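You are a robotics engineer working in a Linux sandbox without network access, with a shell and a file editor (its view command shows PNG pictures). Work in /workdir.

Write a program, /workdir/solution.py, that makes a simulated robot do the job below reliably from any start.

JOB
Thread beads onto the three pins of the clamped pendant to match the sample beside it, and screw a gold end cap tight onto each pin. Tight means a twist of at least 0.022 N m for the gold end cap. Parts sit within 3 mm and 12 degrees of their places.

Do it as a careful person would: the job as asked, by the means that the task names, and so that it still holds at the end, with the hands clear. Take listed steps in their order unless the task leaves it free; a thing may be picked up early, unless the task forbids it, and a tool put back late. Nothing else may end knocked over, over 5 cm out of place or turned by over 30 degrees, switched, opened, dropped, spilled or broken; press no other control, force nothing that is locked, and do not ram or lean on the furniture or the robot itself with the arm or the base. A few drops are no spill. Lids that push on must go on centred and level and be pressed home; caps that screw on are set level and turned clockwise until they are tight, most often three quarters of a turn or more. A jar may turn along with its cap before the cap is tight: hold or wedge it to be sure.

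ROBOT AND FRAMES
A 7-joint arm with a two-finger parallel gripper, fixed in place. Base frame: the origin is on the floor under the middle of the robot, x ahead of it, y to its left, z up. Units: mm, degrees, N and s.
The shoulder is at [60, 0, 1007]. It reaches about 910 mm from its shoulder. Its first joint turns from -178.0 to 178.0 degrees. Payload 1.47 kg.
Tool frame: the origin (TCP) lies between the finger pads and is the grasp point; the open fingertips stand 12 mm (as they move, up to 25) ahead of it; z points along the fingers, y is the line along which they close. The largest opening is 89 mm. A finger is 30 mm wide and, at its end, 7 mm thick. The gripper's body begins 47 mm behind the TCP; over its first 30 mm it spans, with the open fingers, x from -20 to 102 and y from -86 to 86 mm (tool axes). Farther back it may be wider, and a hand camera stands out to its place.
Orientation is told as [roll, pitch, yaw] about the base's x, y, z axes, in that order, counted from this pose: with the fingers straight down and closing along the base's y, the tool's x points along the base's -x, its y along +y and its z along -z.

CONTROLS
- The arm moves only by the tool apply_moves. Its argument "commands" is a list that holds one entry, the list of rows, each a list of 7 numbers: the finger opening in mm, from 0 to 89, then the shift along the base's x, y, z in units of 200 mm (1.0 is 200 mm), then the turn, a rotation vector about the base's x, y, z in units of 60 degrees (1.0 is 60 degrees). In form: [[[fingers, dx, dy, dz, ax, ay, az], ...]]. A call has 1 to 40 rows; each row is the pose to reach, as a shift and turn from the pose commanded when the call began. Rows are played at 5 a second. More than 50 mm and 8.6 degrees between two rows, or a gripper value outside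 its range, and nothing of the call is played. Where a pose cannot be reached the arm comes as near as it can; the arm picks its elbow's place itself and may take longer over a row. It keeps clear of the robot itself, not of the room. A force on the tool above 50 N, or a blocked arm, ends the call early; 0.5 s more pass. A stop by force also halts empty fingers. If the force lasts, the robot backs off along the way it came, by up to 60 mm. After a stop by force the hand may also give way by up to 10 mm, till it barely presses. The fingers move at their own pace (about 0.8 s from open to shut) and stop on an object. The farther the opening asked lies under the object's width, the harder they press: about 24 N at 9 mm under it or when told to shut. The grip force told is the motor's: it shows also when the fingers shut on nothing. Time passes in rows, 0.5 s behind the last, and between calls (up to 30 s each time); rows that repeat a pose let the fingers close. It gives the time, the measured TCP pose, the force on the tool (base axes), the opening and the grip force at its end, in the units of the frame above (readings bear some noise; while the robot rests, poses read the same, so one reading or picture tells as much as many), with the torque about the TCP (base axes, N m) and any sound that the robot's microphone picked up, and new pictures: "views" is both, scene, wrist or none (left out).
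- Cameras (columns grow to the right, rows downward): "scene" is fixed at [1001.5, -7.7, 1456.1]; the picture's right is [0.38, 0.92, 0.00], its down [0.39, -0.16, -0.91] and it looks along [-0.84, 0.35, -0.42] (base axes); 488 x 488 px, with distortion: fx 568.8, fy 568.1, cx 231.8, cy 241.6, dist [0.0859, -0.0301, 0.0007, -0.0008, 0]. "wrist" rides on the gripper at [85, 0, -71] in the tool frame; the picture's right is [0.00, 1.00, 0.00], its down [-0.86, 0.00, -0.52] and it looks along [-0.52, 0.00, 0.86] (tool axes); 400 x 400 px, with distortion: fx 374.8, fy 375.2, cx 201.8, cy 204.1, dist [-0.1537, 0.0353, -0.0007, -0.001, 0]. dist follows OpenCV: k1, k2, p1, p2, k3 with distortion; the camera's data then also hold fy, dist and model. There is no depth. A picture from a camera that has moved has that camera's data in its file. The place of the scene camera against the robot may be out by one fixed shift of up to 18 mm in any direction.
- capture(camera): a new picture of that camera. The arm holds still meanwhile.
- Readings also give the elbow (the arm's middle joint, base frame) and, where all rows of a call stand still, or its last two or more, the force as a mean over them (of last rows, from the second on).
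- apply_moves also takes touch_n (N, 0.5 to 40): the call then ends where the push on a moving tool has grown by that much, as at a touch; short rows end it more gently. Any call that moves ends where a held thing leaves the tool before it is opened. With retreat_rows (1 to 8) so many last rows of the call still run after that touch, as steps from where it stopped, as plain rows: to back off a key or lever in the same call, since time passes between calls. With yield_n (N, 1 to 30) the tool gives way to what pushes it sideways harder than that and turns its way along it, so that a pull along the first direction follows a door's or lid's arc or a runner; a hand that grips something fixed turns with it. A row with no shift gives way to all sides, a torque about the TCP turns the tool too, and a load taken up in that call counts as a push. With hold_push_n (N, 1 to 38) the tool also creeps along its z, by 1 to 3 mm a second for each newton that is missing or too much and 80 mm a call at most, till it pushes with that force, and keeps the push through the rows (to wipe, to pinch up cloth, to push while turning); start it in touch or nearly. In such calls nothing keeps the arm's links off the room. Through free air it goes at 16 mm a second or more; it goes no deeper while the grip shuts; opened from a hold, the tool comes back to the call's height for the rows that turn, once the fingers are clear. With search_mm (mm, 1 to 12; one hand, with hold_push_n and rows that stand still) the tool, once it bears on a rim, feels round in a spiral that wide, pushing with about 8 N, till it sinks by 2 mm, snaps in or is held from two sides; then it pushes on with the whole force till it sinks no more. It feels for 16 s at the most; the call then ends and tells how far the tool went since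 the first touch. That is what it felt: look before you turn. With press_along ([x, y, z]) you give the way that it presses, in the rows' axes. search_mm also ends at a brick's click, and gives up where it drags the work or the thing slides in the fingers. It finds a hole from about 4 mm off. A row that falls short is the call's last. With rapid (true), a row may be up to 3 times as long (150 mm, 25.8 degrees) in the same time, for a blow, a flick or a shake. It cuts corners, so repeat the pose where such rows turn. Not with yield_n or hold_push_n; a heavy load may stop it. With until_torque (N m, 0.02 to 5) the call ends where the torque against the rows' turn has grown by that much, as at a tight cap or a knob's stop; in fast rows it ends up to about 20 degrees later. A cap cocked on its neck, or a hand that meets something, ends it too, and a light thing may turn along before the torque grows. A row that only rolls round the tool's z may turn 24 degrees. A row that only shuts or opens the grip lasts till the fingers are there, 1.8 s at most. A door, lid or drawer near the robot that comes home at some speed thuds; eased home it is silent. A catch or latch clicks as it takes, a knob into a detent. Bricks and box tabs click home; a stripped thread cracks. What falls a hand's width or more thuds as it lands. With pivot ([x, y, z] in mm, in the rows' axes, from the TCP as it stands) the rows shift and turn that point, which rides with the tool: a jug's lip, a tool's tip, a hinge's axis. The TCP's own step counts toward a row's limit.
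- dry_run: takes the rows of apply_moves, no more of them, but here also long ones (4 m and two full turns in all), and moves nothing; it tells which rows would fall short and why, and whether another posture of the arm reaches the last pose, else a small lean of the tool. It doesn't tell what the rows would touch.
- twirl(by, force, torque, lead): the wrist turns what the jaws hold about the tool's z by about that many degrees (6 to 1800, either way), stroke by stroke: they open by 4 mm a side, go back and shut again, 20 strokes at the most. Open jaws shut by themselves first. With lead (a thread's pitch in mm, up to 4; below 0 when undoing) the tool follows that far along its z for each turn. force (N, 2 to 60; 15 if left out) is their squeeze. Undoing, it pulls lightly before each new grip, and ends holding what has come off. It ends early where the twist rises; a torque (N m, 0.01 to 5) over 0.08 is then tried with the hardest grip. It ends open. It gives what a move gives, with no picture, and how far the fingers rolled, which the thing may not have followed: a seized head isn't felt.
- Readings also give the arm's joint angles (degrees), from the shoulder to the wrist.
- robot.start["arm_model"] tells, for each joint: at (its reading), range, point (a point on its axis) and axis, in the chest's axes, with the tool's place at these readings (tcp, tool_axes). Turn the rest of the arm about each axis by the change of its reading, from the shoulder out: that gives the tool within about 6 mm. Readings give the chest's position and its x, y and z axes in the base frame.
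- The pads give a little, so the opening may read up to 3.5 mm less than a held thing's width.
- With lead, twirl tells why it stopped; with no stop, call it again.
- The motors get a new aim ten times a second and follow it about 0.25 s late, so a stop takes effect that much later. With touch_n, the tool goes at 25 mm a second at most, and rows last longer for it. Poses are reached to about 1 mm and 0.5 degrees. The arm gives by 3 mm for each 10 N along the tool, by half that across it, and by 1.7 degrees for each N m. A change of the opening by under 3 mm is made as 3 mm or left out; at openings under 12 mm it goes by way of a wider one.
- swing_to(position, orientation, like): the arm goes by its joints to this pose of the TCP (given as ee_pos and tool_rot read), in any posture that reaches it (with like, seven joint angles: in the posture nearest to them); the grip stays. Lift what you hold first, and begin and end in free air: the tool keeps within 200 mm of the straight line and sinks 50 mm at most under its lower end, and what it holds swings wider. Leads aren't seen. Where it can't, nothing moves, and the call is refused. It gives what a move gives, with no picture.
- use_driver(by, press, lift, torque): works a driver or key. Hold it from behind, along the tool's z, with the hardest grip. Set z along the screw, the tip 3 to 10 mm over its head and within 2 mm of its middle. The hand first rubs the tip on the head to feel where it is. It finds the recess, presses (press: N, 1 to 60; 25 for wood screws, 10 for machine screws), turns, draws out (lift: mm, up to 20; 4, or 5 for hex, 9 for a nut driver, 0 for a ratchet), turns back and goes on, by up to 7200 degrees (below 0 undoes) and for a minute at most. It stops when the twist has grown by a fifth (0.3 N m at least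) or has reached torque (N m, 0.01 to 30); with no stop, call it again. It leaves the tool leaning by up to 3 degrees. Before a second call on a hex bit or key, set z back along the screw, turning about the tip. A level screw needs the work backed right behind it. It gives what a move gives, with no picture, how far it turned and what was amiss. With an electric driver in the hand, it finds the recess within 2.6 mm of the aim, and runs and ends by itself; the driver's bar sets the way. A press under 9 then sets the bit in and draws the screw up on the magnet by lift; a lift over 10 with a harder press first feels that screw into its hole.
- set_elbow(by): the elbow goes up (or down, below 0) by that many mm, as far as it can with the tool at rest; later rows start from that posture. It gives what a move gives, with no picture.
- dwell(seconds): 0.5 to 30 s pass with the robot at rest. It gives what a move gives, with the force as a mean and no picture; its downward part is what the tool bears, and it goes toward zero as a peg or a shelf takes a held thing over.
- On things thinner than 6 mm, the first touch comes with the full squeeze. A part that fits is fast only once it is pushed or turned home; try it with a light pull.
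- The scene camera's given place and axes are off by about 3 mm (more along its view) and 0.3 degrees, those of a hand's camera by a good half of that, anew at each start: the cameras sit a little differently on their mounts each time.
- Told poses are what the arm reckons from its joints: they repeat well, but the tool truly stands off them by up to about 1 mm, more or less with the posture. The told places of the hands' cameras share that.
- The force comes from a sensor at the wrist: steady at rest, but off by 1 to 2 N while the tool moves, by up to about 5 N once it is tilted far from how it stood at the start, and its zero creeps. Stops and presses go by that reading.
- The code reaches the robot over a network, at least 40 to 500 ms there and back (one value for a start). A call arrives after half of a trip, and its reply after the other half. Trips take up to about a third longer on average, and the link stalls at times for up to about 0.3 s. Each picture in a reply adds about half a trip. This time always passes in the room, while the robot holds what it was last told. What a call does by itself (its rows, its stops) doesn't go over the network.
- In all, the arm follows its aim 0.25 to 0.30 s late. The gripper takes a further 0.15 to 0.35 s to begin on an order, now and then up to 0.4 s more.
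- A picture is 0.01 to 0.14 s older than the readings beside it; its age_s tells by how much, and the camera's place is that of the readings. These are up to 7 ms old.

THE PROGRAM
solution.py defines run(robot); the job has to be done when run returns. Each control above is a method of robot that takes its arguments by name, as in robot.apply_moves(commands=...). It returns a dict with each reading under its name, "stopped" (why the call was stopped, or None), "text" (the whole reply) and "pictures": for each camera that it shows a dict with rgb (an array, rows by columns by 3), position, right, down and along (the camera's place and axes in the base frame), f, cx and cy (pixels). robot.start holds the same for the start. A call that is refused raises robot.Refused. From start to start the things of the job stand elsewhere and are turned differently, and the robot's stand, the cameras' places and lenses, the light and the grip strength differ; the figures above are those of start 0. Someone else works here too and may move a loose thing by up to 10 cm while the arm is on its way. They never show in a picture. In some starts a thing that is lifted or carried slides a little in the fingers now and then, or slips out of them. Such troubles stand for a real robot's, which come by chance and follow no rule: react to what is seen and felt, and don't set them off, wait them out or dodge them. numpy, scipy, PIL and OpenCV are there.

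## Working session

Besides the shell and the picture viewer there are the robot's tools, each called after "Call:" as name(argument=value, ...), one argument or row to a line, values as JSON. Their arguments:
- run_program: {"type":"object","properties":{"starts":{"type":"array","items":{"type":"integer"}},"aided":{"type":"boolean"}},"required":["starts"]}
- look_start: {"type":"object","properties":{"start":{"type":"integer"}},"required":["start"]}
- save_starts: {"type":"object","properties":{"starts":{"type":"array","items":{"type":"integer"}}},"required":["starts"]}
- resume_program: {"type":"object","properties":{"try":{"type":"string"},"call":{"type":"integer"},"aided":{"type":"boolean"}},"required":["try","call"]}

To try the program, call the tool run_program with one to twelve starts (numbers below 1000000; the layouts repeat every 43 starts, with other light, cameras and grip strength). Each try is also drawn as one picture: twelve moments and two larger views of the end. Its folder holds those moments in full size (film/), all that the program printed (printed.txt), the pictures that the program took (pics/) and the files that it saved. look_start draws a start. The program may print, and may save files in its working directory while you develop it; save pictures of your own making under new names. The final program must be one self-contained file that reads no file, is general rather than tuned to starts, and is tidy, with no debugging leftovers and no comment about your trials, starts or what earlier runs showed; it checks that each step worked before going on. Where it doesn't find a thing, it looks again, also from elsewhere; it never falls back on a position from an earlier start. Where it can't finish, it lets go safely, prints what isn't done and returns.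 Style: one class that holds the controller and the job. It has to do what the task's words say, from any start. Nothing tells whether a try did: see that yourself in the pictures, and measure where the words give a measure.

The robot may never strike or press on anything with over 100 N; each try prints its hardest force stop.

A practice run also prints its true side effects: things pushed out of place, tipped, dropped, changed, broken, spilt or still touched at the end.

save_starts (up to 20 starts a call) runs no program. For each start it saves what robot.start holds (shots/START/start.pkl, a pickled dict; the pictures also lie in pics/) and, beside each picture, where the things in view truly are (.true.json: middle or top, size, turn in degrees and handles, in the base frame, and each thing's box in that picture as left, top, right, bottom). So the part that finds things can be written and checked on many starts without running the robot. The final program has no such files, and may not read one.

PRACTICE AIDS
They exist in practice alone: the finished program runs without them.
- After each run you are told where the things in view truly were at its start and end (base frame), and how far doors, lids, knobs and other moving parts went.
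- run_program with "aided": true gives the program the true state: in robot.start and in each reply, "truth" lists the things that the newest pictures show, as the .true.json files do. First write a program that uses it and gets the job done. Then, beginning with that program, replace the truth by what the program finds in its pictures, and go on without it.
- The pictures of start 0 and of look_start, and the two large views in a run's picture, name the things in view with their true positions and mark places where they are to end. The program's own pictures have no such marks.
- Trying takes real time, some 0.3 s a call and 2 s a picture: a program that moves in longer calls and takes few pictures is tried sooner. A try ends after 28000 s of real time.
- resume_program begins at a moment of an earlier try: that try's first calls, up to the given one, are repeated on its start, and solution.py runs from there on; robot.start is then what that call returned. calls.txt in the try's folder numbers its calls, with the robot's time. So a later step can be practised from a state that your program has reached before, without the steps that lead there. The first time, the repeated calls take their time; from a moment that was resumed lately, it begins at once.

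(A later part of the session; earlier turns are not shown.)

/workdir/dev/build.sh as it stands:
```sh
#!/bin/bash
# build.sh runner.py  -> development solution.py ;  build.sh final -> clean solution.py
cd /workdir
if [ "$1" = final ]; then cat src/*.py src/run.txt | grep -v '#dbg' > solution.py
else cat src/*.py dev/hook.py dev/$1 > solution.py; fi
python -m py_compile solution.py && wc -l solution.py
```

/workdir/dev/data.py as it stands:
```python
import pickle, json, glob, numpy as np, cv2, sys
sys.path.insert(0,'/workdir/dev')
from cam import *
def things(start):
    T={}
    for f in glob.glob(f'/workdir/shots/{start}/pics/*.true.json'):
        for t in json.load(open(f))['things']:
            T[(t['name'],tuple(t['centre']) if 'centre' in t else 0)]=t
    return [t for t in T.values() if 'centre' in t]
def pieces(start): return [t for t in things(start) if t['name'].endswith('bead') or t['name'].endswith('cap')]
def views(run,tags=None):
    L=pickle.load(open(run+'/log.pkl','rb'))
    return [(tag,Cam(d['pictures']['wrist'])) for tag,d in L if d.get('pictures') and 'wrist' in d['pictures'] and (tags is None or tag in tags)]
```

```bash
cd /workdir && cat src/6_pick.py src/7_job.py src/run.txt
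```

```text
    # ------------------------------------------------------------------ picking up and setting down

    def clutter(self, views, points):
        """How surely something other than bench or board is at each point, from 0 to 1."""
        maps = [self.sample(view, ndimage.maximum_filter(1 - self.feature(view, "plain"), 3), points)
                for view in views]
        return np.min([np.where(seen, values, 1.0) for values, seen in maps], 0)

    def relief(self, points):
        """The height above the bench of the board or the clamp's foot at or close by each point."""
        heights = FOOT * (np.linalg.norm((points - self.clamp.place)[..., :2], axis=-1) < FOOT_RADIUS + 2)
        for board in self.boards:
            inside = np.abs((points - board.place) @ self.plan_axes(board.turn).T).max(-1)
            heights = np.maximum(heights, BOARD * (inside < BOARD_HALF_WIDTH + 3))
        return heights

    def other_pieces(self, piece):
        """Points on the tops of the other pieces."""
        rim = 8 * self.unit(np.arange(0.0, 360.0, 60.0))
        tops = [np.append(s.place[:2], self.bench + 14) + rim for s in self.spots if s is not piece.spot]
        return np.reshape(tops, (-1, 3))

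    def fingertips(self, poses, openings):
        """For each pose, points of the patches that the fingertips sweep as they shut."""
        x, y = (v.ravel() for v in np.meshgrid(np.linspace(-15, 15, 9), [-1, -0.8, -0.55, -0.3, 0.3, 0.55, 0.8, 1]))
        tips = np.stack(np.broadcast_arrays(x, y * (openings[:, None] / 2 + 7.5), FINGERTIP), -1)
        return poses[:, None, :3] + tips @ self.axes(poses).transpose(0, 2, 1)

    def grip_options(self, piece):
        """Hand poses round a piece, as deep as the ground allows, with their openings and
        the angles by which the fingers stand askew to its flat sides."""
        bearing, spin, sides = piece.guess[3], piece.guess[5], SHAPES[piece.shape][0]
        if piece.stance == "standing":
            bearing, turns = bearing + spin + 90, np.arange(0.0, 360.0, 15.0)
        else:
            turns, sides = np.arange(0.0, 360.0, 90.0), 0
        turn, lean, ahead = (v.ravel() for v in np.meshgrid(
            turns, np.arange(-30.0, 41.0, 5.0), np.arange(-12.0, 12.1, 1.5)))
        heading = bearing + turn
        poses = np.column_stack([piece.guess[:3] + ahead[:, None] * self.unit(heading), heading, lean])
        tools = self.axes(poses)
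        openings = 2 * self.extent(piece.shape, piece.guess[None], tools[..., 1])[0] + 9
        poses[:, :3] -= FINGERTIP * tools[..., 2]
        poses[:, 2] += piece.ground + 1 + (lean == 0) - self.fingertips(poses, openings)[..., 2].min(1)
        for _ in range(2):
            tips = self.fingertips(poses, openings)
            sunk = np.maximum(self.bench + self.relief(tips) + 0.8 - tips[..., 2], 0).max(1)
            poses[:, :3] += tools[..., 2] * (sunk / tools[:, 2, 2])[:, None]
        return self.unwound(poses), openings, np.abs(self.wrap(turn * sides)) / max(sides, 1)

    def place_cost(self, piece, poses, openings):
        """What speaks against each grip in its surroundings: reach, clutter and earlier failures."""
        reach = np.minimum(self.reach_left(poses), self.reach_left(self.shifted(25 * UP, poses)))
        tips = self.fingertips(poses, openings)
        middles = tips.mean(1)
        tips[..., 2] = piece.ground
        unknown = (np.linalg.norm(tips - piece.guess[:3], axis=2) > 15) & (self.relief(tips) < FOOT)
        under_tips = np.sort(self.clutter(piece.views, tips) * unknown, 1)[:, -4:].mean(1)
        cameras = poses[:, :3] + self.axes(poses) @ (CAMERA_PLACE + 12 * np.array([1, 0, 1]))
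        around = cameras[:, None] * [1, 1, 0] + self.bench * UP + 20 * self.unit(np.arange(0, 360, 45))
        under_camera = self.clutter(self.overview, around).max(1)
        cost = (30 * np.maximum(5 - reach, 0) + 250 * under_tips
                + 5 * under_camera * np.maximum(self.bench + 60 - cameras[:, 2], 0))
        for middle, heading in self.failed_grips:
            cost += 300 * np.exp(-(np.linalg.norm(middles - middle, axis=1) / 8) ** 2
                                 - (self.wrap(poses[:, 3] - heading, 180) / 25) ** 2)
        self.under = under_tips  #dbg
        return cost

    def rated_grips(self, piece, heading):
        """All grips on a piece, cheapest first: those from which it can be threaded, then those
        that stand it up or shift it, and last those too shallow for more than a sweep aside."""
        middle, axis = (v[0] for v in self.stances(piece.guess[None])[:2])
        standing, cap = piece.stance == "standing", piece.shape == "cap"
        poses, openings, askew = self.grip_options(piece)
        tools, lean = self.axes(poses), poses[:, 4]
        local, bore = np.einsum("nij,ni->nj", tools, middle - poses[:, :3]), axis @ tools
        off_middle = np.abs(local[:, 0])
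        direct = standing & (lean == 0) & (off_middle < (3.1 if cap else 6.1)) & (askew < 1)
        cost = np.where(direct, 2 * off_middle, 100 + np.abs(lean) / 2 + off_middle + 3 * askew)

        # Leaning the hand stands the piece up, unless it would tip back or fall too far.
        upright = self.wrap(np.degrees(np.arctan2(bore[:, 0], -bore[:, 2])) - 15, 360 if cap else 180) + 15
        set_lean = np.clip(upright, -25, 50)
        set_poses = poses * [0, 0, 0, 1, 0] + np.outer(set_lean, [0, 0, 0, 0, 1])
        fall = (np.sum(self.axes(set_poses)[:, 2] * local, 1) - self.lowest(set_poses)
                - (middle[2] - piece.ground if standing else 8.5))
        awkward = 8 * np.maximum(np.abs(upright - set_lean) - 20, 0) + 25 * np.maximum(fall, 0)
        shift_only = ~np.bool_(standing) & ((np.abs(bore[:, 1]) > 0.2) | (awkward > 220))
        set_lean = np.where(shift_only, np.maximum(lean, -25), set_lean)
        cost += np.where(shift_only, 220, awkward)

        # Flat sides can be held by their upper half, round ones only past their middle.
        deepest = FINGERTIP + np.where((askew < 20) & (SHAPES[piece.shape][0] > 0), 0.5, -2.0)
        sweep = local[:, 2] > deepest + 0.8
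        deepest[sweep] = FINGERTIP + 1.0
        cost[sweep] = 450 + off_middle[sweep]
        cost += 60 * np.maximum(local[:, 2] - deepest, 0) + 40 * np.maximum(off_middle - 11, 0)
        cost += self.place_cost(piece, poses, openings) + np.abs(poses[:, 3] - heading) / 15
        for k in np.argsort(cost):
            self.dbg = (round(upright[k]), "shift" * int(shift_only[k]), round(self.under[k], 2))  #dbg
            yield SimpleNamespace(piece=piece, pose=poses[k], opening=openings[k], local=local[k],
                                  direct=direct[k] and not sweep[k], sweep=sweep[k], cost=cost[k],
                                  set_lean=set_lean[k], deepest=max(deepest[k], local[k, 2]))

    def sweep_room(self, grip, side, near):
        """The least gap round the hand as it sweeps to its left (1) or right (-1)."""
        way = np.append(side * self.unit(grip.pose[3] + 90), [0, 0])
        poses = grip.pose + np.outer(np.linspace(8, SWEEP, 5), way)
        tips = self.fingertips(poses, np.full(len(poses), grip.opening))
        blocked = np.any(self.bench + self.relief(tips) > tips[..., 2])
        return -1.0 if blocked else self.clearance(poses, grip.opening, near).min()

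    def plan_grip(self, piece, heading):
        """The cheapest grip that has room, with the way in to it; the hand is to end at this heading."""
        others = self.other_pieces(piece)
        near = self.fixtures[np.linalg.norm(self.fixtures[:, :2] - piece.guess[:2], axis=1) < 220]
        best, least = None, 1500.0
        for grip in self.rated_grips(piece, heading):
            if grip.cost > least:
                break
            room = self.clearance(self.withdrawn(grip.pose, np.arange(0, 130, 12)), grip.opening, near).min()
            if grip.sweep and room > 0:
                sides = {side: self.sweep_room(grip, side, np.vstack([near, others])) for side in (-1, 1)}
                grip.sweep = max(sides, key=sides.get)
                room = min(room, sides[grip.sweep])
            cost = (grip.cost + 20 * max(8 - room, 0)
                    + 25 * max(6 - self.clearance(grip.pose[None], grip.opening, others)[0], 0))
            if room > 0 and cost < least:
                best, least = grip, cost
                dbg = (*self.dbg, "room", round(room, 1))  #dbg
        if best is None:
            raise RuntimeError(f"the {piece.spot.colour} {piece.shape} piece cannot be gripped")
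        print("grip", best.pose, best.local, best.direct, "sweep" * bool(best.sweep), round(least), *dbg)  #dbg
        self.least = least  #dbg
        for back in np.arange(HOVER, 130, 15):
            best.entry = self.withdrawn(best.pose, back)
            above = best.entry + np.outer(np.arange(0, TALLEST, 12), [0, 0, 1, 0, 0])
            if not best.pose[4] or self.clearance(above, best.opening, near).min() > 8:
                break
        return best

    def holds(self):
        return self.opening < 6 < self.width

    def pick_up(self, grip):
        """Takes the piece if it still lies as it was seen; tells whether it is in the hand."""
        if self.travel(grip.entry, grip.opening):
            if self.move(self.withdrawn(grip.pose, HOVER), stride=25, rest=1, views="wrist"):
                if not self.lies_still(grip.piece, self.picture()):
                    self.move(grip.entry, stride=25)
                    return False
                if self.reach_round(grip):
                    (self.sweep_aside if grip.sweep else self.close_on)(grip)
            self.move(grip.entry, stride=25)
        if self.grip is None:
            self.failed_grips.append((self.withdrawn(grip.pose, -FINGERTIP)[:3], grip.pose[3]))
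        return self.grip is not None

    def lies_still(self, piece, view):
        guess, mark = self.refit(piece, view, piece.guess, np.array([3, 3, 0, 0, 0, 0]))
        print("hover", guess[:2] - piece.guess[:2], round(mark, 2))  #dbg
        return mark > 0.3 and np.linalg.norm(guess[:2] - piece.guess[:2]) < 2.8

    def reach_round(self, grip):
        """Lowers the open fingers round the piece; tells whether they got deep enough."""
        along = self.axes(grip.pose)[:, 2]
        if self.lower(((grip.pose[:3] - self.pose[:3]) @ along - 6, 4), (6, 2), touch=4, along=along):
            print("touched", (grip.pose[:3] - self.pose[:3]) @ along)  #dbg
            if (grip.piece.guess[:3] - self.pose[:3]) @ along > grip.deepest + 1:
                return False
            self.move(self.shifted(1.3 * UP))
        return True

    def sweep_aside(self, grip):
        """Slides the piece out of a tight place with the inside of one finger."""
        start = self.pose
        self.lower((SWEEP, 3), touch=6, along=grip.sweep * self.unit(start[3] + 90))
        shift = self.pose[:3] - start[:3]
        print("swept", shift, self.reply["stopped"])  #dbg
        grip.piece.spot.place = grip.piece.spot.place + 0.9 * shift
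        grip.entry = self.shifted(shift, grip.entry)

    def close_on(self, grip):
        """Shuts the fingers on the piece; opens them again if it is not caught."""
        piece = grip.piece
        self.set_fingers(0)
        grip.local = (piece.guess[:3] - self.pose[:3]) @ self.axes(self.pose) * [1, 0, 1]
        print("gripped", grip.local, self.width)  #dbg
        if self.holds():
            self.forget(piece.spot)
            self.grip = grip
        else:
            self.set_fingers(grip.opening)

    def free_place(self, grip):
        """The hand's pose over a flat, empty and handy place near by, to set the held piece down."""
        grid = self.level_grid(self.clamp.place, 340, 5, self.bench + 2)
        rough = (ndimage.maximum_filter(self.clutter(self.overview, grid), 13)
                 + ndimage.morphological_gradient(self.relief(grid), 13) / BOARD)
        places, rough = grid[::3, ::3].reshape(-1, 3), rough[::3, ::3].ravel()
        near = np.vstack([self.fixtures, self.other_pieces(grip.piece)])
        room = np.linalg.norm(places[:, None, :2] - near[:, :2], axis=2).min(1)
        clamp = np.linalg.norm(places - self.clamp.place, axis=1)
        radius = np.linalg.norm(places[:, :2] - self.shoulder[:2], axis=1)
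        cost = (500 * rough + 10 * np.maximum(45 - room, 0) + 5 * np.maximum(125 - clamp, 0)
                + 5 * np.maximum(np.abs(radius - 460) - 120, 0)
                + np.linalg.norm(places[:, :2] - self.pose[:2], axis=1) / 4)
        for place in places[np.argsort(cost)[:200]]:
            poses = self.unwound([
                self.holding_pose(place + 7 * UP, grip.local, self.azimuth(place) + turn, grip.set_lean)
                for turn in (0, 30, -30, 60, -60, 90, -90)])
            fine = ((self.clearance(poses, 30, self.fixtures) > 15) & (self.reach_left(poses) > 20)
                    & (self.clearance(poses, 30, near) > 3))
            if fine.any():
                return poses[fine][np.abs(poses[fine, 3] - self.pose[3]).argmin()]
        raise RuntimeError("there is no free place on the bench")

    def put_back(self):
        """Stands the held piece on a free place, as nearly upright as the hand can, and lets go."""
        grip = self.grip
        if self.holds():
            pose = self.free_place(grip)
            self.travel(self.shifted(18 * UP, pose))
        if self.holds():
            self.lower((self.pose[2] - pose[2] - 8, 4), (18, 1.6))
            place = self.pose[:3] + self.axes(self.pose) @ grip.local
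            print("set down", place, self.lowest(self.pose) - self.bench)  #dbg
            self.spots.append(SimpleNamespace(place=place, colour=grip.piece.spot.colour, strength=1.0,
                                              shape=grip.piece.shape))
        else: print("lost", self.pose)  #dbg
        self.release(grip.opening, 25)

    def release(self, opening, height):
        self.set_fingers(opening)
        self.grip = None
        self.rise(height)

    # ------------------------------------------------------------------ threading and capping

    def bring(self, colour, shape, pin, heading):
        """Fetches a piece of this kind and takes it upright to just over the pin."""
        place = pin.tip + (SHAPES[shape][1][-1][1] + 5) * UP
        for _ in range(16):
            grip = self.plan_grip(self.find_piece(colour, shape), heading)
            if not self.pick_up(grip):
                continue
            over = self.holding_pose(place, grip.local, heading)
            if grip.direct and self.travel(self.shifted(20 * UP, over)) and self.move(over, stride=25, rest=1):
                return
            if grip.direct and np.linalg.norm(self.pose[:2] - over[:2]) < 10 and not self.holds():
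                return
            self.put_back()
        raise RuntimeError(f"the {colour} {shape} piece could not be brought to its pin")

    def underside(self):
        """The height of the held piece's lower end."""
        return self.pose[2] - self.grip.local[2] - SHAPES[self.grip.piece.shape][1][-1][1]

    def feel_for_pin(self):
        self.send([self.pose] * 3, hold_push_n=4, search_mm=3)

    def leave_pin(self, pin, opening):
        self.release(opening, pin.tip[2] + 15 - self.lowest(self.pose))

    def feel_stack(self, pin):
        """The height at which two fingertips astride the pin meet what is on it."""
        self.travel(self.holding_pose(pin.tip + 18 * UP, [0, 0, FINGERTIP], self.outward + pin.side), 8)
        self.lower((self.lowest(self.pose) - pin.top, 2.5))
        top = self.lowest(self.pose)
        print("stack", round(top - pin.top, 1), round(top - pin.tip[2], 1))  #dbg
        self.leave_pin(pin, self.opening)
        return top

    def slide_on(self, pin):
        """Lowers the held bead over the pin, feeling for the bore where it catches."""
        for _ in range(3):
            entry = max(self.underside() - pin.tip[2] + 7, 0)
            self.lower((entry, 2), (self.underside() - pin.top - entry - 5, 4.5), (9, 2), touch=5)
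            print("down to", round(self.underside() - pin.tip[2], 1), round(self.underside() - pin.top, 1), self.width)  #dbg
            if not self.holds() or self.underside() < pin.top + 4:
                return
            self.feel_for_pin()
            print("searched", round(self.underside() - pin.tip[2], 1), self.pose[:2] + (self.axes(self.pose) @ self.grip.local)[:2] - pin.tip[:2])  #dbg
            if not self.holds():
                return

    def thread_bead(self, bead, pin):
        """Threads one bead, and makes sure by touch that it rests on what was there before."""
        length = 2 * SHAPES[bead.shape][1][-1][1] + 0.2
        # Only at the tall middle pin is there room for the hand to stand askew to the row.
        room = 45 if pin is self.pins[1] else 5
        heading = self.outward + pin.side + np.clip(bead.spin, -room, room)
        for _ in range(5):
            self.bring(bead.colour, bead.shape, pin, heading)
            if self.holds():
                self.slide_on(pin)
            if self.holds() and self.underside() > pin.tip[2] - 9:
                self.rise(pin.tip[2] + 15 - self.lowest(self.pose))
                if self.holds():
                    self.put_back()
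                    continue
            seated = self.holds() and abs(self.underside() - pin.top) < 3
            self.leave_pin(pin, max(self.width + 7, 20))
            if seated or self.feel_stack(pin) > pin.top + length / 2:
                pin.top += length
                pin.beads += 1
                return
        raise RuntimeError(f"the {bead.colour} {bead.shape} bead would not go onto its pin")

    def turn(self, angle, step, local=(0.0, 0.0, 0.0), sink=0.0, **options):
        """Rolls the hand about the upright through a point in tool axes; tells how far clockwise."""
        start = planned = self.pose * [1, 1, 1, 1, 0]
        centre = start[:3] + self.axes(start) @ local
        parts = np.linspace(0, 1, int(abs(angle) / step) + 2)[1:]
        for chunk in np.array_split(parts, int(abs(angle) / 150) + 1):
            poses = [self.holding_pose(centre - sink * part * UP, local, start[3] + part * angle)
                     for part in chunk]
            self.aim_at(planned)
            planned = poses[-1]
            if self.send(poses, **options)["stopped"]:
                break
        return start[3] - self.pose[3]

    def start_cap(self, pin):
        """Sets the held cap on the pin and gives it a first turn; tells whether it stays at a pull."""
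        self.lower((self.underside() - pin.tip[2] + 7, 1.3), touch=4)
        print("cap down to", round(self.underside() - pin.tip[2], 1))  #dbg
        if self.holds() and self.underside() > pin.tip[2] - 2:
            self.feel_for_pin()
            print("searched", round(self.underside() - pin.tip[2], 1), self.pose[:2] + (self.axes(self.pose) @ self.grip.local)[:2] - pin.tip[:2])  #dbg
        if not self.holds() or self.underside() > pin.tip[2] + 2:
            return False
        middle = self.grip.local * [1, 0, 0]
        turned = self.turn(self.azimuth(self.pose) - STROKE - self.pose[3], 8, middle, sink=1.0,
                           until_torque=2 * CAP_TORQUE)
        if self.reply["stopped"] and self.holds():
            print("cocked", turned)  #dbg
            # A cap that binds this early is cocked, and has to come off again.
            self.turn(turned + 15, 8, middle, sink=-1.0)
        seated = self.pose[2]
        self.lower((9, 1.3), along=UP)
        print("caught", self.pose[2] - seated, self.reply["stopped"])  #dbg
        return self.holds() and self.pose[2] < seated + 2.5

    def place_cap(self, pin):
        """Gets a cap onto the pin, ready to be screwed down."""
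        for _ in range(4):
            self.bring("gold", "cap", pin, self.outward + 90)
            if self.holds() and self.start_cap(pin):
                self.grip = None
                return
            if self.holds():
                self.rise(pin.tip[2] + 15 - self.lowest(self.pose))
            if self.holds():
                self.put_back()
                continue
            self.leave_pin(pin, CAP_OPEN)
            if self.feel_stack(pin) > pin.tip[2] + 3:
                self.set_fingers(CAP_OPEN)
                self.lower((self.lowest(self.pose) - pin.tip[2] + 2.5, 3))
                return
        raise RuntimeError("an end cap would not catch on its pin")

    def regrip_cap(self, pin, heading, squeeze):
        """Opens the fingers a little, turns back to this heading and takes the cap again."""
        place = pin.tip + (FINGERTIP - 2.5) * UP
        self.set_fingers(CAP_OPEN, 0)
        if np.linalg.norm(self.pose[:3] - place) > 1.0:
            self.send([[*place, self.pose[3], 0]] * 2)
        self.turn(heading - self.pose[3], 23)
        self.set_fingers(squeeze, 0)

    def tighten_cap(self, pin):
        """Screws the cap down in strokes, until three further grips all meet the same firm stop."""
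        azimuth, stops, turned = self.azimuth(pin.tip), 0, 0.0
        for _ in range(30):
            squeeze = CAP_SQUEEZE if turned < 1400 else 0
            if stops:
                self.regrip_cap(pin, self.pose[3] + (45 if self.pose[3] < azimuth else -45), squeeze)
                turned += self.turn(-24, 4, until_torque=CAP_TORQUE)
            else:
                self.regrip_cap(pin, azimuth + STROKE, squeeze)
                turned += self.turn(-2 * STROKE, 20, until_torque=CAP_TORQUE)
            stops = stops + 1 if self.reply["stopped"] else 0
            print("stroke", stops, round(turned), self.pose, self.reply["wrist_torque"], self.reply["gripper_force"], self.width)  #dbg
            pin.capped = stops > 3 and self.holds()
            if pin.capped or not self.holds():
                break
        self.leave_pin(pin, CAP_OPEN)
        if not pin.capped:
            raise RuntimeError("an end cap did not come tight")

    # ------------------------------------------------------------------ the job

    def work(self):
        self.find_clamp()
        self.measure_pins()
        self.find_sample()
        self.read_sample()
        # The outer pins come first, while there is most room beside the tall middle one.
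        order = [self.pins[k] for k in (0, 2, 1)]
        for pin in order:
            for bead in pin.wanted:
                self.thread_bead(bead, pin)
        for pin in order:
            self.place_cap(pin)
            self.tighten_cap(pin)

    def let_go(self):
        """Leaves what is held on its pin, or else on the bench, and lifts the hand clear."""
        if any(np.linalg.norm(self.pose[:2] - pin.tip[:2]) < 10
               and self.lowest(self.pose) < pin.tip[2] for pin in self.pins):
            self.release(CAP_OPEN + 4, 60)
        elif self.grip is not None:
            self.put_back()
        self.go_high()

    def run(self):
        """Does the job; where that fails, lets go safely and tells what is left."""
        try:
            self.work()
            print("Done: all beads are threaded and the three end caps are tight.")
        except (RuntimeError, self.robot.Refused) as trouble:
            print(f"Not finished: {trouble}.")
            for number, pin in enumerate(self.pins, 1):
                print(f"Pin {number}: {pin.beads} beads on, cap {'' if pin.capped else 'not '}tight.")
        try:
            self.let_go()
        except (RuntimeError, self.robot.Refused) as trouble:
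            print(f"The hand could not be cleared: {trouble}.")


def run(robot):
    PendantJob(robot).run()
```

```bash
cd /workdir && cat dev/t38.py dev/A.py dev/r2.py dev/hook.py; ls runs | tail -15
```

```text
from off import *
# replays all logged travels between resting poses through the way planner
import collections
def pose_from(l):
    p=nums(re.search(r' p=\[(.*?)\]',l)[1]); r=nums(re.search(r' r=\[(.*?)\]',l)[1]); return pose_of(dict(ee_pos=p,tool_rot=r)), float(re.search(r' w=([\d.]+)',l)[1])
cnt=collections.Counter(); worst=0
for run in sorted(glob.glob('/workdir/runs/'+sys.argv[1]+'*')):
    j=setup2(run); m=re.findall(r'# placed \[(.*?)\] (\S+)',j.log)[-1]; j.model.place=nums(m[0]); j.model.turn=float(m[1]); j.fixtures=j.fixtures[:0]; j.add_fixture(j.clamp,CLAMP_BLOCKS); j.add_fixture(j.model,SAMPLE_BLOCKS)
    L=j.log[j.log.index('# placed'):].split('\n'); P=[]; last=None
    for k,l in enumerate(L):
        if ' p=[' in l: last=l
        if last and re.match(r"# view \d+ \['(close_views|look_down)",l): P.append(pose_from(last)+('look',))
        if l.startswith('# grip '):
            g=nums(re.search(r'\[(.*?)\]',l)[1]); near=j.fixtures
            for back in np.arange(HOVER,130,15):
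                e=j.withdrawn(g,back)
                if not g[4] or j.clearance(e+np.outer(np.arange(0,TALLEST,12),[0,0,1,0,0]),24,near).min()>8: break
            P.append((e,24,'entry'))
        if l.startswith('# down to') or l.startswith('# cap down'):
            p,w=pose_from(last); p[2]=j.bench+(140 if np.linalg.norm(p[:2]-j.clamp.place[:2])<17 else 119)+52; P.append((p,w,'pin'))
    j.move=lambda *w,**o: True
    for (a,wa,ta),(b,wb,tb) in zip(P,P[1:]):
        j.pose=j.unwound(a); j.width=wa; j.opening=wb; o=io.StringIO(); t=time.time()
        with contextlib.redirect_stdout(o): j.go(b)
        worst=max(worst,time.time()-t); s=o.getvalue().strip(); cnt[s[:6]]+=1
        if s: print(run[-8:],ta,tb,s[:130])
print(cnt,worst)
import sys,glob,re
# anomalies of runs
for d in sorted(glob.glob(f'/workdir/runs/{sys.argv[1]}*')):
    L=open(d+'/calls.log').read().split('\n'); out=[]; leads=[]; n=dict(setdown=0,inspect=0,blank=0)
    turned=[]
    for k,l in enumerate(L):
        if re.match(r'# (MISREAD|lost|searched|swept|cocked|travel short|swing refused|detour|no way|Not|The hand)',l) or 'passed its limit' in l or 'blocked' in l: out.append(l[:110] if l[0]=='#' else l[:75]+'..'+l[l.find('stopped'):][:70])
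        if l.startswith('# gripped') and float(l.split()[-1])<6: out.append(l)
        if l.startswith('# hover') and (float(l.split()[-1])<0.33 or max(abs(float(x)) for x in re.findall(r'-?[\d.]+',l)[:2])>2): out.append(l)
        if l.startswith('# touched') and float(l.split()[-1])>1.5: out.append(l[:15])
        if l.startswith('# stack') and not L[k-1].startswith(('# AFTER','# EMPTY')) and len(sys.argv)>2: out.append(l)
        if l.startswith('# down to') and abs(float(l.split()[4]))>2.2: out.append(l)
        if l.startswith('# set down'): n['setdown']+=1
        if l.startswith('# inspect'):
            n['inspect']+=1; n['blank']+=float(l.split('|')[0].split()[-1])<0.35
        m=re.match(r'#   tints \S+ \S+ # \w+ \w+ \S+ \w+ \S+ (\S+)',l)
        if m: leads.append(float(m[1]))
        if l.startswith('# stroke 4'): turned.append(l.split()[3])
    print(d.split('/')[-1],n,'lead',min(leads) if leads else None,'turned',turned)
    for o in out[:14]: print('    ',o)


def run(robot):
    import builtins
    j = PendantJob(Tap(robot))
    j.robot.job = j
    try: j.run()
    except KeyboardInterrupt: builtins.print('WATCHDOG')
    finally: builtins.print([l.strip() for l in open('calls.log') if l.startswith(('# Done', '# Not', '# Pin'))], j.reply['clock'])


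class Tap:
    """Development wrapper: keeps every picture and a short line for every call."""
    def __init__(s, robot):
        import pickle
        s.r, s.start, s.Refused, s.pics, s.tag, s.n = robot, robot.start, robot.Refused, [], '', 0
        s.truth, s.most, s.longest, s.t0 = None, 800, 1700, robot.start['clock']
        s.f = open('calls.log', 'w', buffering=1)
        s.pk = open('views.pkl', 'wb')
        np.set_printoptions(suppress=True, linewidth=200, precision=2)
        global print
        print = s.say
    def say(s, *a, end='\n'):
        s.f.write('# ' + ' '.join(str(x) for x in a) + end)
    def keep(s, picture, pose, opening):
        import pickle, sys
        fr = sys._getframe(3); names = []
        if fr.f_code.co_name == 'look': fr = fr.f_back
        while fr and fr.f_code.co_name != 'run':
            names.append(fr.f_code.co_name); fr = fr.f_back
        pickle.dump(dict(picture=picture, pose=np.array(pose), opening=opening, tag=names, call=s.n, truth=s.truth, state=dict(bias=s.job.bias.copy(), mount=s.job.mount.copy(), cast=s.job.cast, bench=s.job.bench)), s.pk); s.pk.flush()
        s.pics.append(0); s.say('view', len(s.pics) - 1, names[:2])
    def __getattr__(s, name):
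        def call(**kw):
            if s.n > s.most or s.job.reply['clock'] - s.t0 > s.longest: raise KeyboardInterrupt('watchdog')
            d = getattr(s.r, name)(**kw); s.n += 1
            o = {k: v for k, v in kw.items() if k not in ('commands', 'views')}
            if 'ee_pos' in d:
                extra = ' '.join(l for l in d['text'].split('\n') if ':' not in l or l.split(':')[0] not in ('clock','ee_pos','tool_rot','contact_force','wrist_torque','gripper_width','gripper_force','joint angles','elbow','chest position','chest axes'))
                if 'joints allow' in extra: extra = extra[:extra.index('joints allow')] + extra[extra.index('joints allow'):].partition(']')[2]
                s.f.write(f"{s.n} {name[:5]} {len(kw['commands'][0]) if 'commands' in kw else ''} {o or ''} t={d['clock']} p={d['ee_pos']} r={d['tool_rot']} F={d['contact_force']} T={d['wrist_torque']} w={d['gripper_width']}/{d['gripper_force']} j={[round(x) for x in d['joint angles']]} e={round(d['elbow'][2])} {(d['stopped'] or '')[:90]} {extra.replace(d['stopped'] or '~', '')[:200]}\n")
                s.truth = d.get('truth') or s.truth
                for t in (d.get('truth') or []) if d.get('pictures') else []:
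                    if 'centre' in t and t['name'].endswith(('bead', 'cap')):
                        R = (Rotation.from_euler('xyz', d['tool_rot'], degrees=True) * Rotation.from_quat([0, 1, 0, 0])).as_matrix()
                        l = (np.array(t['centre']) - d['ee_pos']) @ R
                        if np.linalg.norm(l[:2]) < 16: s.f.write(f"#T {t['name']} {t['centre']} local {l.round(1)} yaw {t['yaw']} tilt {t['tilt']}\n")
            else:
                s.f.write(f"{s.n} {name} {d.get('text','')[:300] if name!='capture' else ''}\n")
            return d
        return call
024_start39
025_start1
025_start4
025_start7
025_start9
026_start1
026_start10
026_start12
026_start25
026_start33
026_start4
026_start6
026_start7
026_start8
026_start9
```

```bash
cd /workdir && dev/build.sh r2.py && cd dev && cat off.py | head -80 && python t38.py 026 2>&1 | tail -50
```

```text
1567 solution.py
# offline access to the program's class
import glob, pickle, sys, time, numpy as np, cv2
from data import things, pieces
src=''.join(open(f).read() for f in sorted(glob.glob('/workdir/src/*.py')))
exec(compile(src,'/workdir/dev/built.py','exec')); open('/workdir/dev/built.py','w').write(src)
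np.set_printoptions(suppress=True,linewidth=170,precision=2)
def pose_of(d):
    R=Rotation.from_euler('xyz',d['tool_rot'],degrees=True).as_matrix()@np.diag([-1.,1,-1])
    return np.array([*d['ee_pos'],np.degrees(np.arctan2(R[0,1],-R[1,1])),np.degrees(np.arctan2(R[2,0],-R[2,2]))])
def blank():
    j=PendantJob.__new__(PendantJob); j.cast=np.zeros(2,np.float32); j.mount=np.zeros(6); j.bias=np.zeros(6); j.shoulder=np.array([60,0,1007.]); j.bench=942.; return j
def load(j,run,tags=None):
    V=[];last=None
    for tag,d in pickle.load(open(run+'/log.pkl','rb')):
        if 'ee_pos' in d: last=d
        if d.get('pictures') and 'wrist' in d['pictures'] and (tags is None or tag in tags):
            v=j.add_view(d['pictures']['wrist'],pose_of(last),last['gripper_width']); v.tag=tag; V.append(v)
    return V
def show(ims,cols,size=None,name='m'):
    ims=[np.clip(i,0,255).astype(np.uint8) for i in ims]; ims=[i if i.ndim==3 else np.dstack([i]*3) for i in ims]
    if size: ims=[cv2.resize(i,(size,size),interpolation=cv2.INTER_CUBIC if size>i.shape[0] else cv2.INTER_AREA) for i in ims]
    while len(ims)%cols: ims.append(ims[0]*0)
    cv2.imwrite(f'/workdir/view/{name}.png',np.vstack([np.hstack(ims[k:k+cols]) for k in range(0,len(ims),cols)])[:,:,::-1])
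class Nil:
    def keep(s,*a): pass
def records(run):
    f=open(run+'/views.pkl','rb'); out=[]
    while True:
        try: out.append(pickle.load(f))
        except EOFError: return out
_blank=blank
def blank():
    j=_blank(); j.robot=Nil(); j.fixtures=np.empty((0,3)); j.spots=[]; j.boards=[]; j.failed_grips=[]; j.blanks=[]; j.random=np.random.default_rng(0); return j
def mk(j,rs):
    V=[j.add_view(r['picture'],r['pose'],r['opening']) for r in rs]
    for v,r in zip(V,rs): v.tag=r['tag']
    return V
import re, json, os
def setup(run):
    """Replays the set-up of a run offline; gives the job and the close-view pairs."""
    rs=records(run); j=blank(); log=open(run+'/calls.log').read()
    m=re.search(r'# clamp namespace\(match=\S+ turn=np.float64\((.*?)\), place=array\(\[(.*?)\]',log)
    j.clamp=SimpleNamespace(turn=float(m[1]),place=np.array(eval(m[2]),float)); j.bench=j.clamp.place[2]
    j.outward=j.azimuth(j.clamp.place)+j.wrap(j.clamp.turn+90-j.azimuth(j.clamp.place),180)
    j.balance_colours(mk(j,[r for r in rs if 'find_clamp' in r['tag']]))
    import io,contextlib
    with contextlib.redirect_stdout(io.StringIO()): j.fit_pins(mk(j,[r for r in rs if 'measure_pins' in r['tag']]))
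    j.add_fixture(j.clamp,CLAMP_BLOCKS)
    m=re.findall(r'# sample namespace\(match=\S+ turn=np.float64\((.*?)\), place=array\(\[(.*?)\]',log)[-1]
    j.model=SimpleNamespace(turn=float(m[0]),place=np.array(eval(m[1]),float)); j.add_fixture(j.model,SAMPLE_BLOCKS)
    j.log=log; j.rs=rs
    return j
def pairs(j):
    out=[]
    for m in re.finditer(r'# spot (\w+) \[(.*?)\] (\S+)\n((?:(?!# spot).*\n)*)',j.log):
        ks=[int(k) for k in re.findall(r'# view (\d+)',m[4])]
        if 'travel short' in m[4] or len(ks)<2: continue
        out.append((SimpleNamespace(colour=m[1],place=np.array(m[2].split(),float),strength=float(m[3])),ks[:2]))
    return out
def overlay(j,fit,view,size=160,half=16):
    mid=fit.guess[:3]; ch=j.outline_map(view,mid,fit.spot.colour); s=375/np.linalg.norm(mid-view.place); c=j.project(view,mid); k=size/(2*half*s)
    M=np.array([[k,0,size/2-k*c[0]],[0,k,size/2-k*c[1]]]); im=cv2.warpAffine(view.rgb,M,(size,size),flags=cv2.INTER_CUBIC); im=np.clip(im*(190/np.percentile(im,97)),0,255).astype(np.uint8)
    P=mid+ch.rays*j.outline_radii(fit.shape,fit.guess[None],ch)[0][:,None]
    for p in j.project(view,P)@M[:,:2].T+M[:,2]: cv2.circle(im,(int(p[0]*8),int(p[1]*8)),4,(0,255,0),-1,cv2.LINE_AA,3)
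    m,a,f,o=(v[0] for v in j.stances(fit.guess[None])); e=m+a*np.sign(a@-ch.sight)*(SHAPES[fit.shape][1][-1][1]-BORE_SINK)
    for t in np.arange(0,6.28,0.52):
        p=j.project(view,e+BORE_RADIUS*(f*np.cos(t)+o*np.sin(t)))@M[:,:2].T+M[:,2]; cv2.circle(im,(int(p[0]*8),int(p[1]*8)),4,(255,255,0),-1,cv2.LINE_AA,3)
    return im

import io, contextlib
def quiet(): return contextlib.redirect_stdout(io.StringIO())
def mk(j,rs):
    V=[]
    for r in rs:
        if 'state' in r and not getattr(j,'fixed',False): j.mount,j.cast,j.bias=r['state']['mount'],r['state']['cast'],r['state'].get('bias',j.bias)
        v=j.add_view(r['picture'],r['pose'],r['opening']); v.tag=r['tag']; v.truth=r.get('truth'); V.append(v)
    return V
def nums(t): return np.array(t.replace(',',' ').split(),float)
def setup2(run):
    """State of a full run after its set-up, from the log."""
6_start1 pin look detour 2 165.0 [ 340.7  384.1 1132.1  150.2    0.1] [ 353.4  468.5 1059.9  104.9  -19.9]
_start12 look entry detour 1 105 [ 528.7 -423.2 1033.7  -45.1   -0.1] [ 476.77 -421.71  988.7   -45.      0.  ]
_start12 entry pin detour 7 105 [ 476.77 -421.71  988.7   -45.      0.  ] [ 390.5 -404.9 1111.  -134.9    0.1]
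_start12 look entry detour 1 165.0 [ 325.6 -315.  1033.8 -195.1   -0.1] [ 380.28 -287.94  988.13 -121.      0.  ]
_start12 look entry detour 12 165.0 [ 501.5  -340.   1042.2  -135.09   40.1 ] [ 473.8  -317.37  988.48   45.    -30.  ]
_start25 look entry detour 5 165.0 [ 283.9  189.5 1033.5  -75.1    0. ] [238.41 222.65 987.97 165.     0.  ]
_start25 look entry detour 1 35 [ 315.3  375.5 1012.6  105.1    0.1] [358.16 353.26 987.99 105.     0.  ]
_start25 look entry detour 1 70 [ 235.9  178.5 1012.3  135.2    0. ] [284.51 180.46 988.52 135.     0.  ]
_start25 look entry detour 2 105 [ 256.   400.3 1009.7  135.     0.1] [302.62 403.34 988.67 169.55   0.  ]
_start33 entry pin detour 23 165.0 [353.13 566.35 989.91 135.     0.  ] [ 340.7  455.2 1132.7  135.    -0.2]
_start33 look entry detour 2 35 [ 344.9  580.2 1013.4  -45.2    0.2] [307.08 577.87 991.75  17.21  -5.  ]
_start33 entry look detour 1 35 [307.08 577.87 991.75  17.21  -5.  ] [ 197.3  495.4 1043.9   14.7   -0.1]
6_start4 entry look detour 4 105 [ 609.5  -143.33  994.9   -45.    -15.  ] [ 450.7 -260.6 1036.6   -0.1    0.2]
6_start4 look look detour 1 165.0 [ 608.9  -288.   1015.8   -89.86   40.  ] [ 689.3  -359.5  1042.4   -89.86   40.  ]
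6_start4 entry look detour 48 105 [ 660.23 -361.3   986.38 -105.     40.  ] [ 439.6  -309.   1016.9   -30.03   20.1 ]
6_start6 look entry detour 24 105 [ 438.2  385.5 1089.   -45.     0.1] [379.81 420.7  985.89 195.    40.  ]
6_start6 entry look detour 2 35 [379.81 420.7  985.89 195.    40.  ] [ 357.   234.9 1041.2   14.8    0.1]
6_start6 look entry detour 1 70 [ 264.5  331.9 1034.1  -75.     0.1] [220.12 365.05 988.03 -19.81   0.  ]
6_start6 look entry detour 3 35 [ 384.4  509.7 1012.7   45.1    0. ] [386.79 464.12 988.53 150.     0.  ]
6_start6 pin look detour 6 165.0 [ 283.4  440.6 1110.6  135.    -0.2] [ 612.4  303.1 1038.2  135.3   -0.1]
6_start7 entry pin detour 1 165.0 [217.95 514.9  994.42 150.     0.  ] [ 283.5  440.  1110.9  135.2    0. ]
6_start7 pin look detour 1 165.0 [ 283.5  440.  1110.9  135.2    0. ] [ 242.5  480.2 1038.   135.2    0.1]
6_start7 look entry detour 1 35 [ 418.4  207.6 1009.8   74.9    0.1] [444.37 168.78 988.82 135.     0.  ]
6_start7 look entry detour 1 35 [ 419.7  208.3 1009.    75.3   -0.1] [445.49 169.18 988.74 135.     0.  ]
6_start8 look entry detour 7 105 [ 374.6  391.7 1033.6   75.2   -0.1] [399.59 336.18 987.81 150.     0.  ]
6_start8 entry pin detour 4 105 [399.59 336.18 987.81 150.     0.  ] [ 331.6  322.4 1111.1  135.    -0.3]
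6_start9 entry pin detour 2 165.0 [519.28 438.01 987.83 -75.     0.  ] [ 432.6  362.7 1110.8  -45.1    0.1]
6_start9 pin look detour 2 165.0 [ 432.6  362.7 1110.8  -45.1    0.1] [ 285.2   491.   1015.8   -44.94   40.  ]
6_start9 pin look detour 8 165.0 [ 411.2  383.8 1131.8  135.     0. ] [ 466.9  459.9 1083.8  135.1    0.2]
6_start9 look look detour 5 165.0 [ 466.9  459.9 1083.8  135.1    0.2] [ 360.   454.  1057.1  135.     0.1]
6_start9 look entry detour 1 70 [ 360.   454.  1057.1  135.     0.1] [438.97 447.5  990.51  38.52 -15.  ]
6_start9 look look detour 4 105 [ 406.9  503.7 1057.4   75.     0. ] [ 450.4   479.8  1062.8   134.87  -19.8 ]
6_start9 look look detour 6 165.0 [ 450.4   479.8  1062.8   134.87  -19.8 ] [ 352.3   464.5  1013.    135.33  -20.1 ]
6_start9 look entry detour 2 35 [ 352.3   464.5  1013.    135.33  -20.1 ] [419.32 454.64 989.75 110.54 -20.  ]
6_start9 entry look detour 2 35 [419.32 454.64 989.75 110.54 -20.  ] [ 387.9  480.4 1041.2  134.9    0.1]
6_start9 look entry detour 2 105 [ 662.6   363.3  1019.1   -15.13   20.  ] [642.78 329.59 988.39  45.     5.  ]
6_start9 entry look detour 16 165.0 [642.78 329.59 988.39  45.     5.  ] [ 617.5  124.9 1057.7   74.8   -0.1]
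Counter({'': 746, 'detour': 37}) 0.49578118324279785
```

```bash
cd /workdir/dev && sed 's/^        if s: print(run.*/        if s: why(j,b,run,ta,tb,s)/; s/^cnt=collections/def why(j,b,run,ta,tb,s):\n    ends=np.array([j.pose,j.unwound(b)]); op=max(j.opening,j.width); out=[]\n    for h in (35,105,165):\n        line=np.linspace(*(j.raised(p,j.bench+h) for p in ends),5); way=[j.raised(p,j.bench+h) for p in line]+[ends[1]]\n        st=j.steps_along(way,stride=12); r=j.reach_left(st); c=j.clearance(st,op,j.fixtures); room=j.clearance(ends,op,j.fixtures)-1\n        needed=np.minimum(np.min(room+np.linalg.norm(st[:,None]-ends,axis=2)\/8,axis=1),np.clip(room.min(),7,12)); k=(c-needed).argmin()\n        out.append(f"h{h}: reach {r.min():.0f} c {c[k]:.1f}\/{needed[k]:.1f} @{k}\/{len(st)}")\n    print(run[-8:],ta,tb,s[:14],"room",room.round(1),"reach",j.reach_left(ends).round(),*out,sep=" | ")\ncnt=collections/' t38.py > t39.py && python t39.py 026 | tail -40
```

```text
6_start1 | pin | look | detour 2 165.0 | room | [16.6 11.2] | reach | [64. 11.] | h35: reach 11 c -8.6/11.2 @8/13 | h105: reach 4 c -3.7/11.2 @5/15 | h165: reach 0 c 6.8/11.2 @12/16
_start12 | look | entry | detour 1 105 [ | room | [43.   5.2] | reach | [10. 65.] | h35: reach 10 c 6.2/6.6 @8/10 | h105: reach 2 c 6.2/7.0 @12/15 | h165: reach 3 c 5.2/7.0 @22/25
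_start12 | entry | pin | detour 7 105 [ | room | [ 5.2 15.1] | reach | [65. 62.] | h35: reach 60 c -9.1/7.0 @12/17 | h105: reach 28 c 1.5/7.0 @15/23 | h165: reach 3 c 5.2/7.0 @1/30
_start12 | look | entry | detour 1 165.0 | room | [34.5 -3.6] | reach | [15. 81.] | h35: reach 15 c -3.0/-1.6 @11/14 | h105: reach 15 c -2.6/0.7 @18/22 | h165: reach 15 c -2.6/0.8 @28/32
_start12 | look | entry | detour 12 165. | room | [11.4 18.7] | reach | [47. 90.] | h35: reach 47 c -12.4/11.4 @14/31 | h105: reach 35 c -10.4/11.4 @13/39 | h165: reach 0 c 9.2/11.4 @43/49
_start25 | look | entry | detour 5 165.0 | room | [13.2 -2.3] | reach | [45. 46.] | h35: reach 45 c -14.1/7.0 @21/38 | h105: reach 45 c 1.4/7.0 @8/46 | h165: reach 45 c 0.1/3.6 @51/56
_start25 | look | entry | detour 1 35 [  | room | [20.7  2.4] | reach | [111. 105.] | h35: reach 105 c 3.4/3.8 @8/10 | h105: reach 105 c 3.4/7.0 @15/20 | h165: reach 96 c 3.4/7.0 @25/30
_start25 | look | entry | detour 1 70 [  | room | [23.1 -5.2] | reach | [61. 64.] | h35: reach 61 c -6.3/-3.5 @7/10 | h105: reach 61 c -4.2/-0.9 @16/20 | h165: reach 61 c -4.2/-0.8 @26/30
_start25 | look | entry | detour 2 105 [ | room | [23.6  5.4] | reach | [89. 49.] | h35: reach 49 c 4.3/7.0 @6/10 | h105: reach 49 c 6.4/7.0 @15/20 | h165: reach 49 c 6.4/7.0 @25/30
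_start33 | entry | pin | detour 23 165. | room | [14.9 16.6] | reach | [23. 39.] | h35: reach 19 c -7.2/12.0 @13/17 | h105: reach 1 c -1.9/12.0 @14/19 | h165: reach 3 c 7.1/12.0 @3/21
_start33 | look | entry | detour 2 35 [  | room | [26.1  4.5] | reach | [ 6. 16.] | h35: reach 6 c 0.7/6.0 @11/14 | h105: reach 2 c -2.1/7.0 @20/25 | h165: reach 3 c -3.9/7.0 @33/37
_start33 | entry | look | detour 1 35 [3 | room | [ 4.5 36. ] | reach | [ 16. 100.] | h35: reach 13 c -8.0/7.0 @3/13 | h105: reach 3 c -2.0/7.0 @3/22 | h165: reach 4 c -3.9/7.0 @2/29
6_start4 | entry | look | detour 4 105 [ | room | [23.8 63.4] | reach | [ 29. 126.] | h35: reach 25 c 3.0/12.0 @9/21 | h105: reach 2 c 6.1/12.0 @11/26 | h165: reach 1 c 2.0/12.0 @8/37
6_start4 | look | look | detour 1 165.0 | room | [19.4 11.9] | reach | [83.  9.] | h35: reach 9 c 1.3/11.9 @5/13 | h105: reach 2 c 1.0/11.9 @9/20 | h165: reach 3 c 10.9/11.9 @25/27
6_start4 | entry | look | detour 48 105  | room | [-7.  56.2] | reach | [ 10. 149.] | h35: reach 5 c -10.2/5.3 @9/22 | h105: reach 0 c -10.6/7.0 @13/33 | h165: reach 1 c -8.0/4.9 @7/39
6_start6 | look | entry | detour 24 105  | room | [57.5 10.3] | reach | [61. -3.] | h35: reach -3 c -5.3/10.3 @20/39 | h105: reach -3 c -9.1/10.3 @35/46 | h165: reach -3 c -10.2/10.3 @46/54
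6_start6 | entry | look | detour 2 35 [3 | room | [10.3 34.8] | reach | [ -3. 136.] | h35: reach -1 c 3.4/10.3 @3/30 | h105: reach -1 c -8.6/10.3 @8/40 | h165: reach -1 c -10.2/10.3 @6/50
6_start6 | look | entry | detour 1 70 [  | room | [16.   3.6] | reach | [27. 74.] | h35: reach 27 c -1.3/7.0 @4/10 | h105: reach 27 c 4.6/7.0 @13/18 | h165: reach 27 c 4.6/7.0 @23/28
6_start6 | look | entry | detour 3 35 [  | room | [52.3 -3.5] | reach | [44. 65.] | h35: reach 44 c -2.9/-1.8 @15/18 | h105: reach 18 c -2.5/0.8 @24/28 | h165: reach 2 c -2.5/0.9 @34/38
6_start6 | pin | look | detour 6 165.0 | room | [ 5.8 26.9] | reach | [84. 10.] | h35: reach 10 c -10.2/7.0 @3/33 | h105: reach 0 c -8.6/7.0 @4/36 | h165: reach 1 c 6.8/7.0 @0/39
6_start7 | entry | pin | detour 1 165.0 | room | [20.6  5. ] | reach | [83. 85.] | h35: reach 83 c -3.8/7.0 @12/17 | h105: reach 74 c 4.7/7.0 @14/19 | h165: reach 38 c 6.0/6.2 @24/26
6_start7 | pin | look | detour 1 165.0 | room | [ 5.  19.4] | reach | [85. 94.] | h35: reach 85 c -6.4/7.0 @3/9 | h105: reach 85 c 0.8/7.0 @4/12 | h165: reach 57 c 6.0/6.2 @0/18
6_start7 | look | entry | detour 1 35 [  | room | [19.9 -0.7] | reach | [115.  49.] | h35: reach 49 c 0.2/4.4 @6/14 | h105: reach 49 c 0.3/5.0 @19/24 | h165: reach 49 c 0.7/5.1 @29/34
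6_start7 | look | entry | detour 1 35 [  | room | [19.1 -1.8] | reach | [115.  49.] | h35: reach 49 c -1.1/3.3 @6/14 | h105: reach 49 c -0.1/4.0 @20/25 | h165: reach 49 c -0.8/2.6 @31/35
6_start8 | look | entry | detour 7 105 [ | room | [12.9  4. ] | reach | [123.  55.] | h35: reach 55 c -13.3/7.0 @5/14 | h105: reach 55 c -1.5/7.0 @11/22 | h165: reach 55 c 5.3/7.0 @29/32
6_start8 | entry | pin | detour 4 105 [ | room | [ 4.  12.1] | reach | [55. 75.] | h35: reach 55 c -9.3/7.0 @9/13 | h105: reach 55 c 0.8/7.0 @10/15 | h165: reach 55 c 5.3/7.0 @1/22
6_start9 | entry | pin | detour 2 165.0 | room | [23.   4.7] | reach | [27. 64.] | h35: reach 22 c -3.1/7.0 @7/17 | h105: reach 0 c 4.1/7.0 @14/19 | h165: reach 1 c 5.8/5.8 @21/23
6_start9 | pin | look | detour 2 165.0 | room | [ 4.7 69.3] | reach | [64. 36.] | h35: reach 36 c -10.3/7.0 @8/21 | h105: reach 23 c -10.4/7.0 @4/26 | h165: reach 2 c 5.8/5.8 @0/32
6_start9 | pin | look | detour 8 165.0 | room | [16.6 14.9] | reach | [51.  2.] | h35: reach 2 c -6.4/12.0 @6/13 | h105: reach 2 c -6.4/12.0 @6/13 | h165: reach 2 c 9.1/12.0 @9/14
6_start9 | look | look | detour 5 165.0 | room | [14.9 26.2] | reach | [ 2. 76.] | h35: reach 2 c -5.9/12.0 @6/13 | h105: reach 2 c -5.9/12.0 @6/15 | h165: reach 2 c 9.1/12.0 @3/20
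6_start9 | look | entry | detour 1 70 [  | room | [26.2  9.7] | reach | [76.  6.] | h35: reach 1 c 9.1/9.7 @14/18 | h105: reach 0 c -2.4/9.7 @11/26 | h165: reach 3 c -10.7/9.7 @27/37
6_start9 | look | look | detour 4 105 [ | room | [49.6 15.5] | reach | [17.  1.] | h35: reach -1 c 8.2/12.0 @9/13 | h105: reach 0 c 5.7/12.0 @9/14 | h165: reach -0 c 6.9/12.0 @20/26
6_start9 | look | look | detour 6 165.0 | room | [15.5 30.3] | reach | [ 1. 75.] | h35: reach 1 c 2.4/12.0 @4/13 | h105: reach 1 c 3.4/12.0 @3/14 | h165: reach 2 c 6.9/12.0 @4/25
6_start9 | look | entry | detour 2 35 [  | room | [30.3  5. ] | reach | [75. 31.] | h35: reach 26 c 2.5/6.6 @8/11 | h105: reach 4 c -4.1/7.0 @12/20 | h165: reach 0 c -9.1/7.0 @24/31
6_start9 | entry | look | detour 2 35 [4 | room | [ 5.  17.2] | reach | [31. 52.] | h35: reach 26 c 2.5/6.6 @1/10 | h105: reach 4 c -4.1/7.0 @6/18 | h165: reach 0 c -9.1/7.0 @5/29
6_start9 | look | entry | detour 2 105 [ | room | [18.7  6.4] | reach | [13. 16.] | h35: reach 11 c -3.9/7.0 @9/15 | h105: reach 4 c -2.5/7.0 @20/25 | h165: reach 1 c -4.5/7.0 @32/36
6_start9 | entry | look | detour 16 165. | room | [ 6.4 28.7] | reach | [16. 52.] | h35: reach 11 c -16.6/7.0 @10/22 | h105: reach 4 c -9.4/7.0 @16/29 | h165: reach 1 c -4.5/7.0 @2/35
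Counter({'': 746, 'detour': 37}) 0.5053548812866211
```

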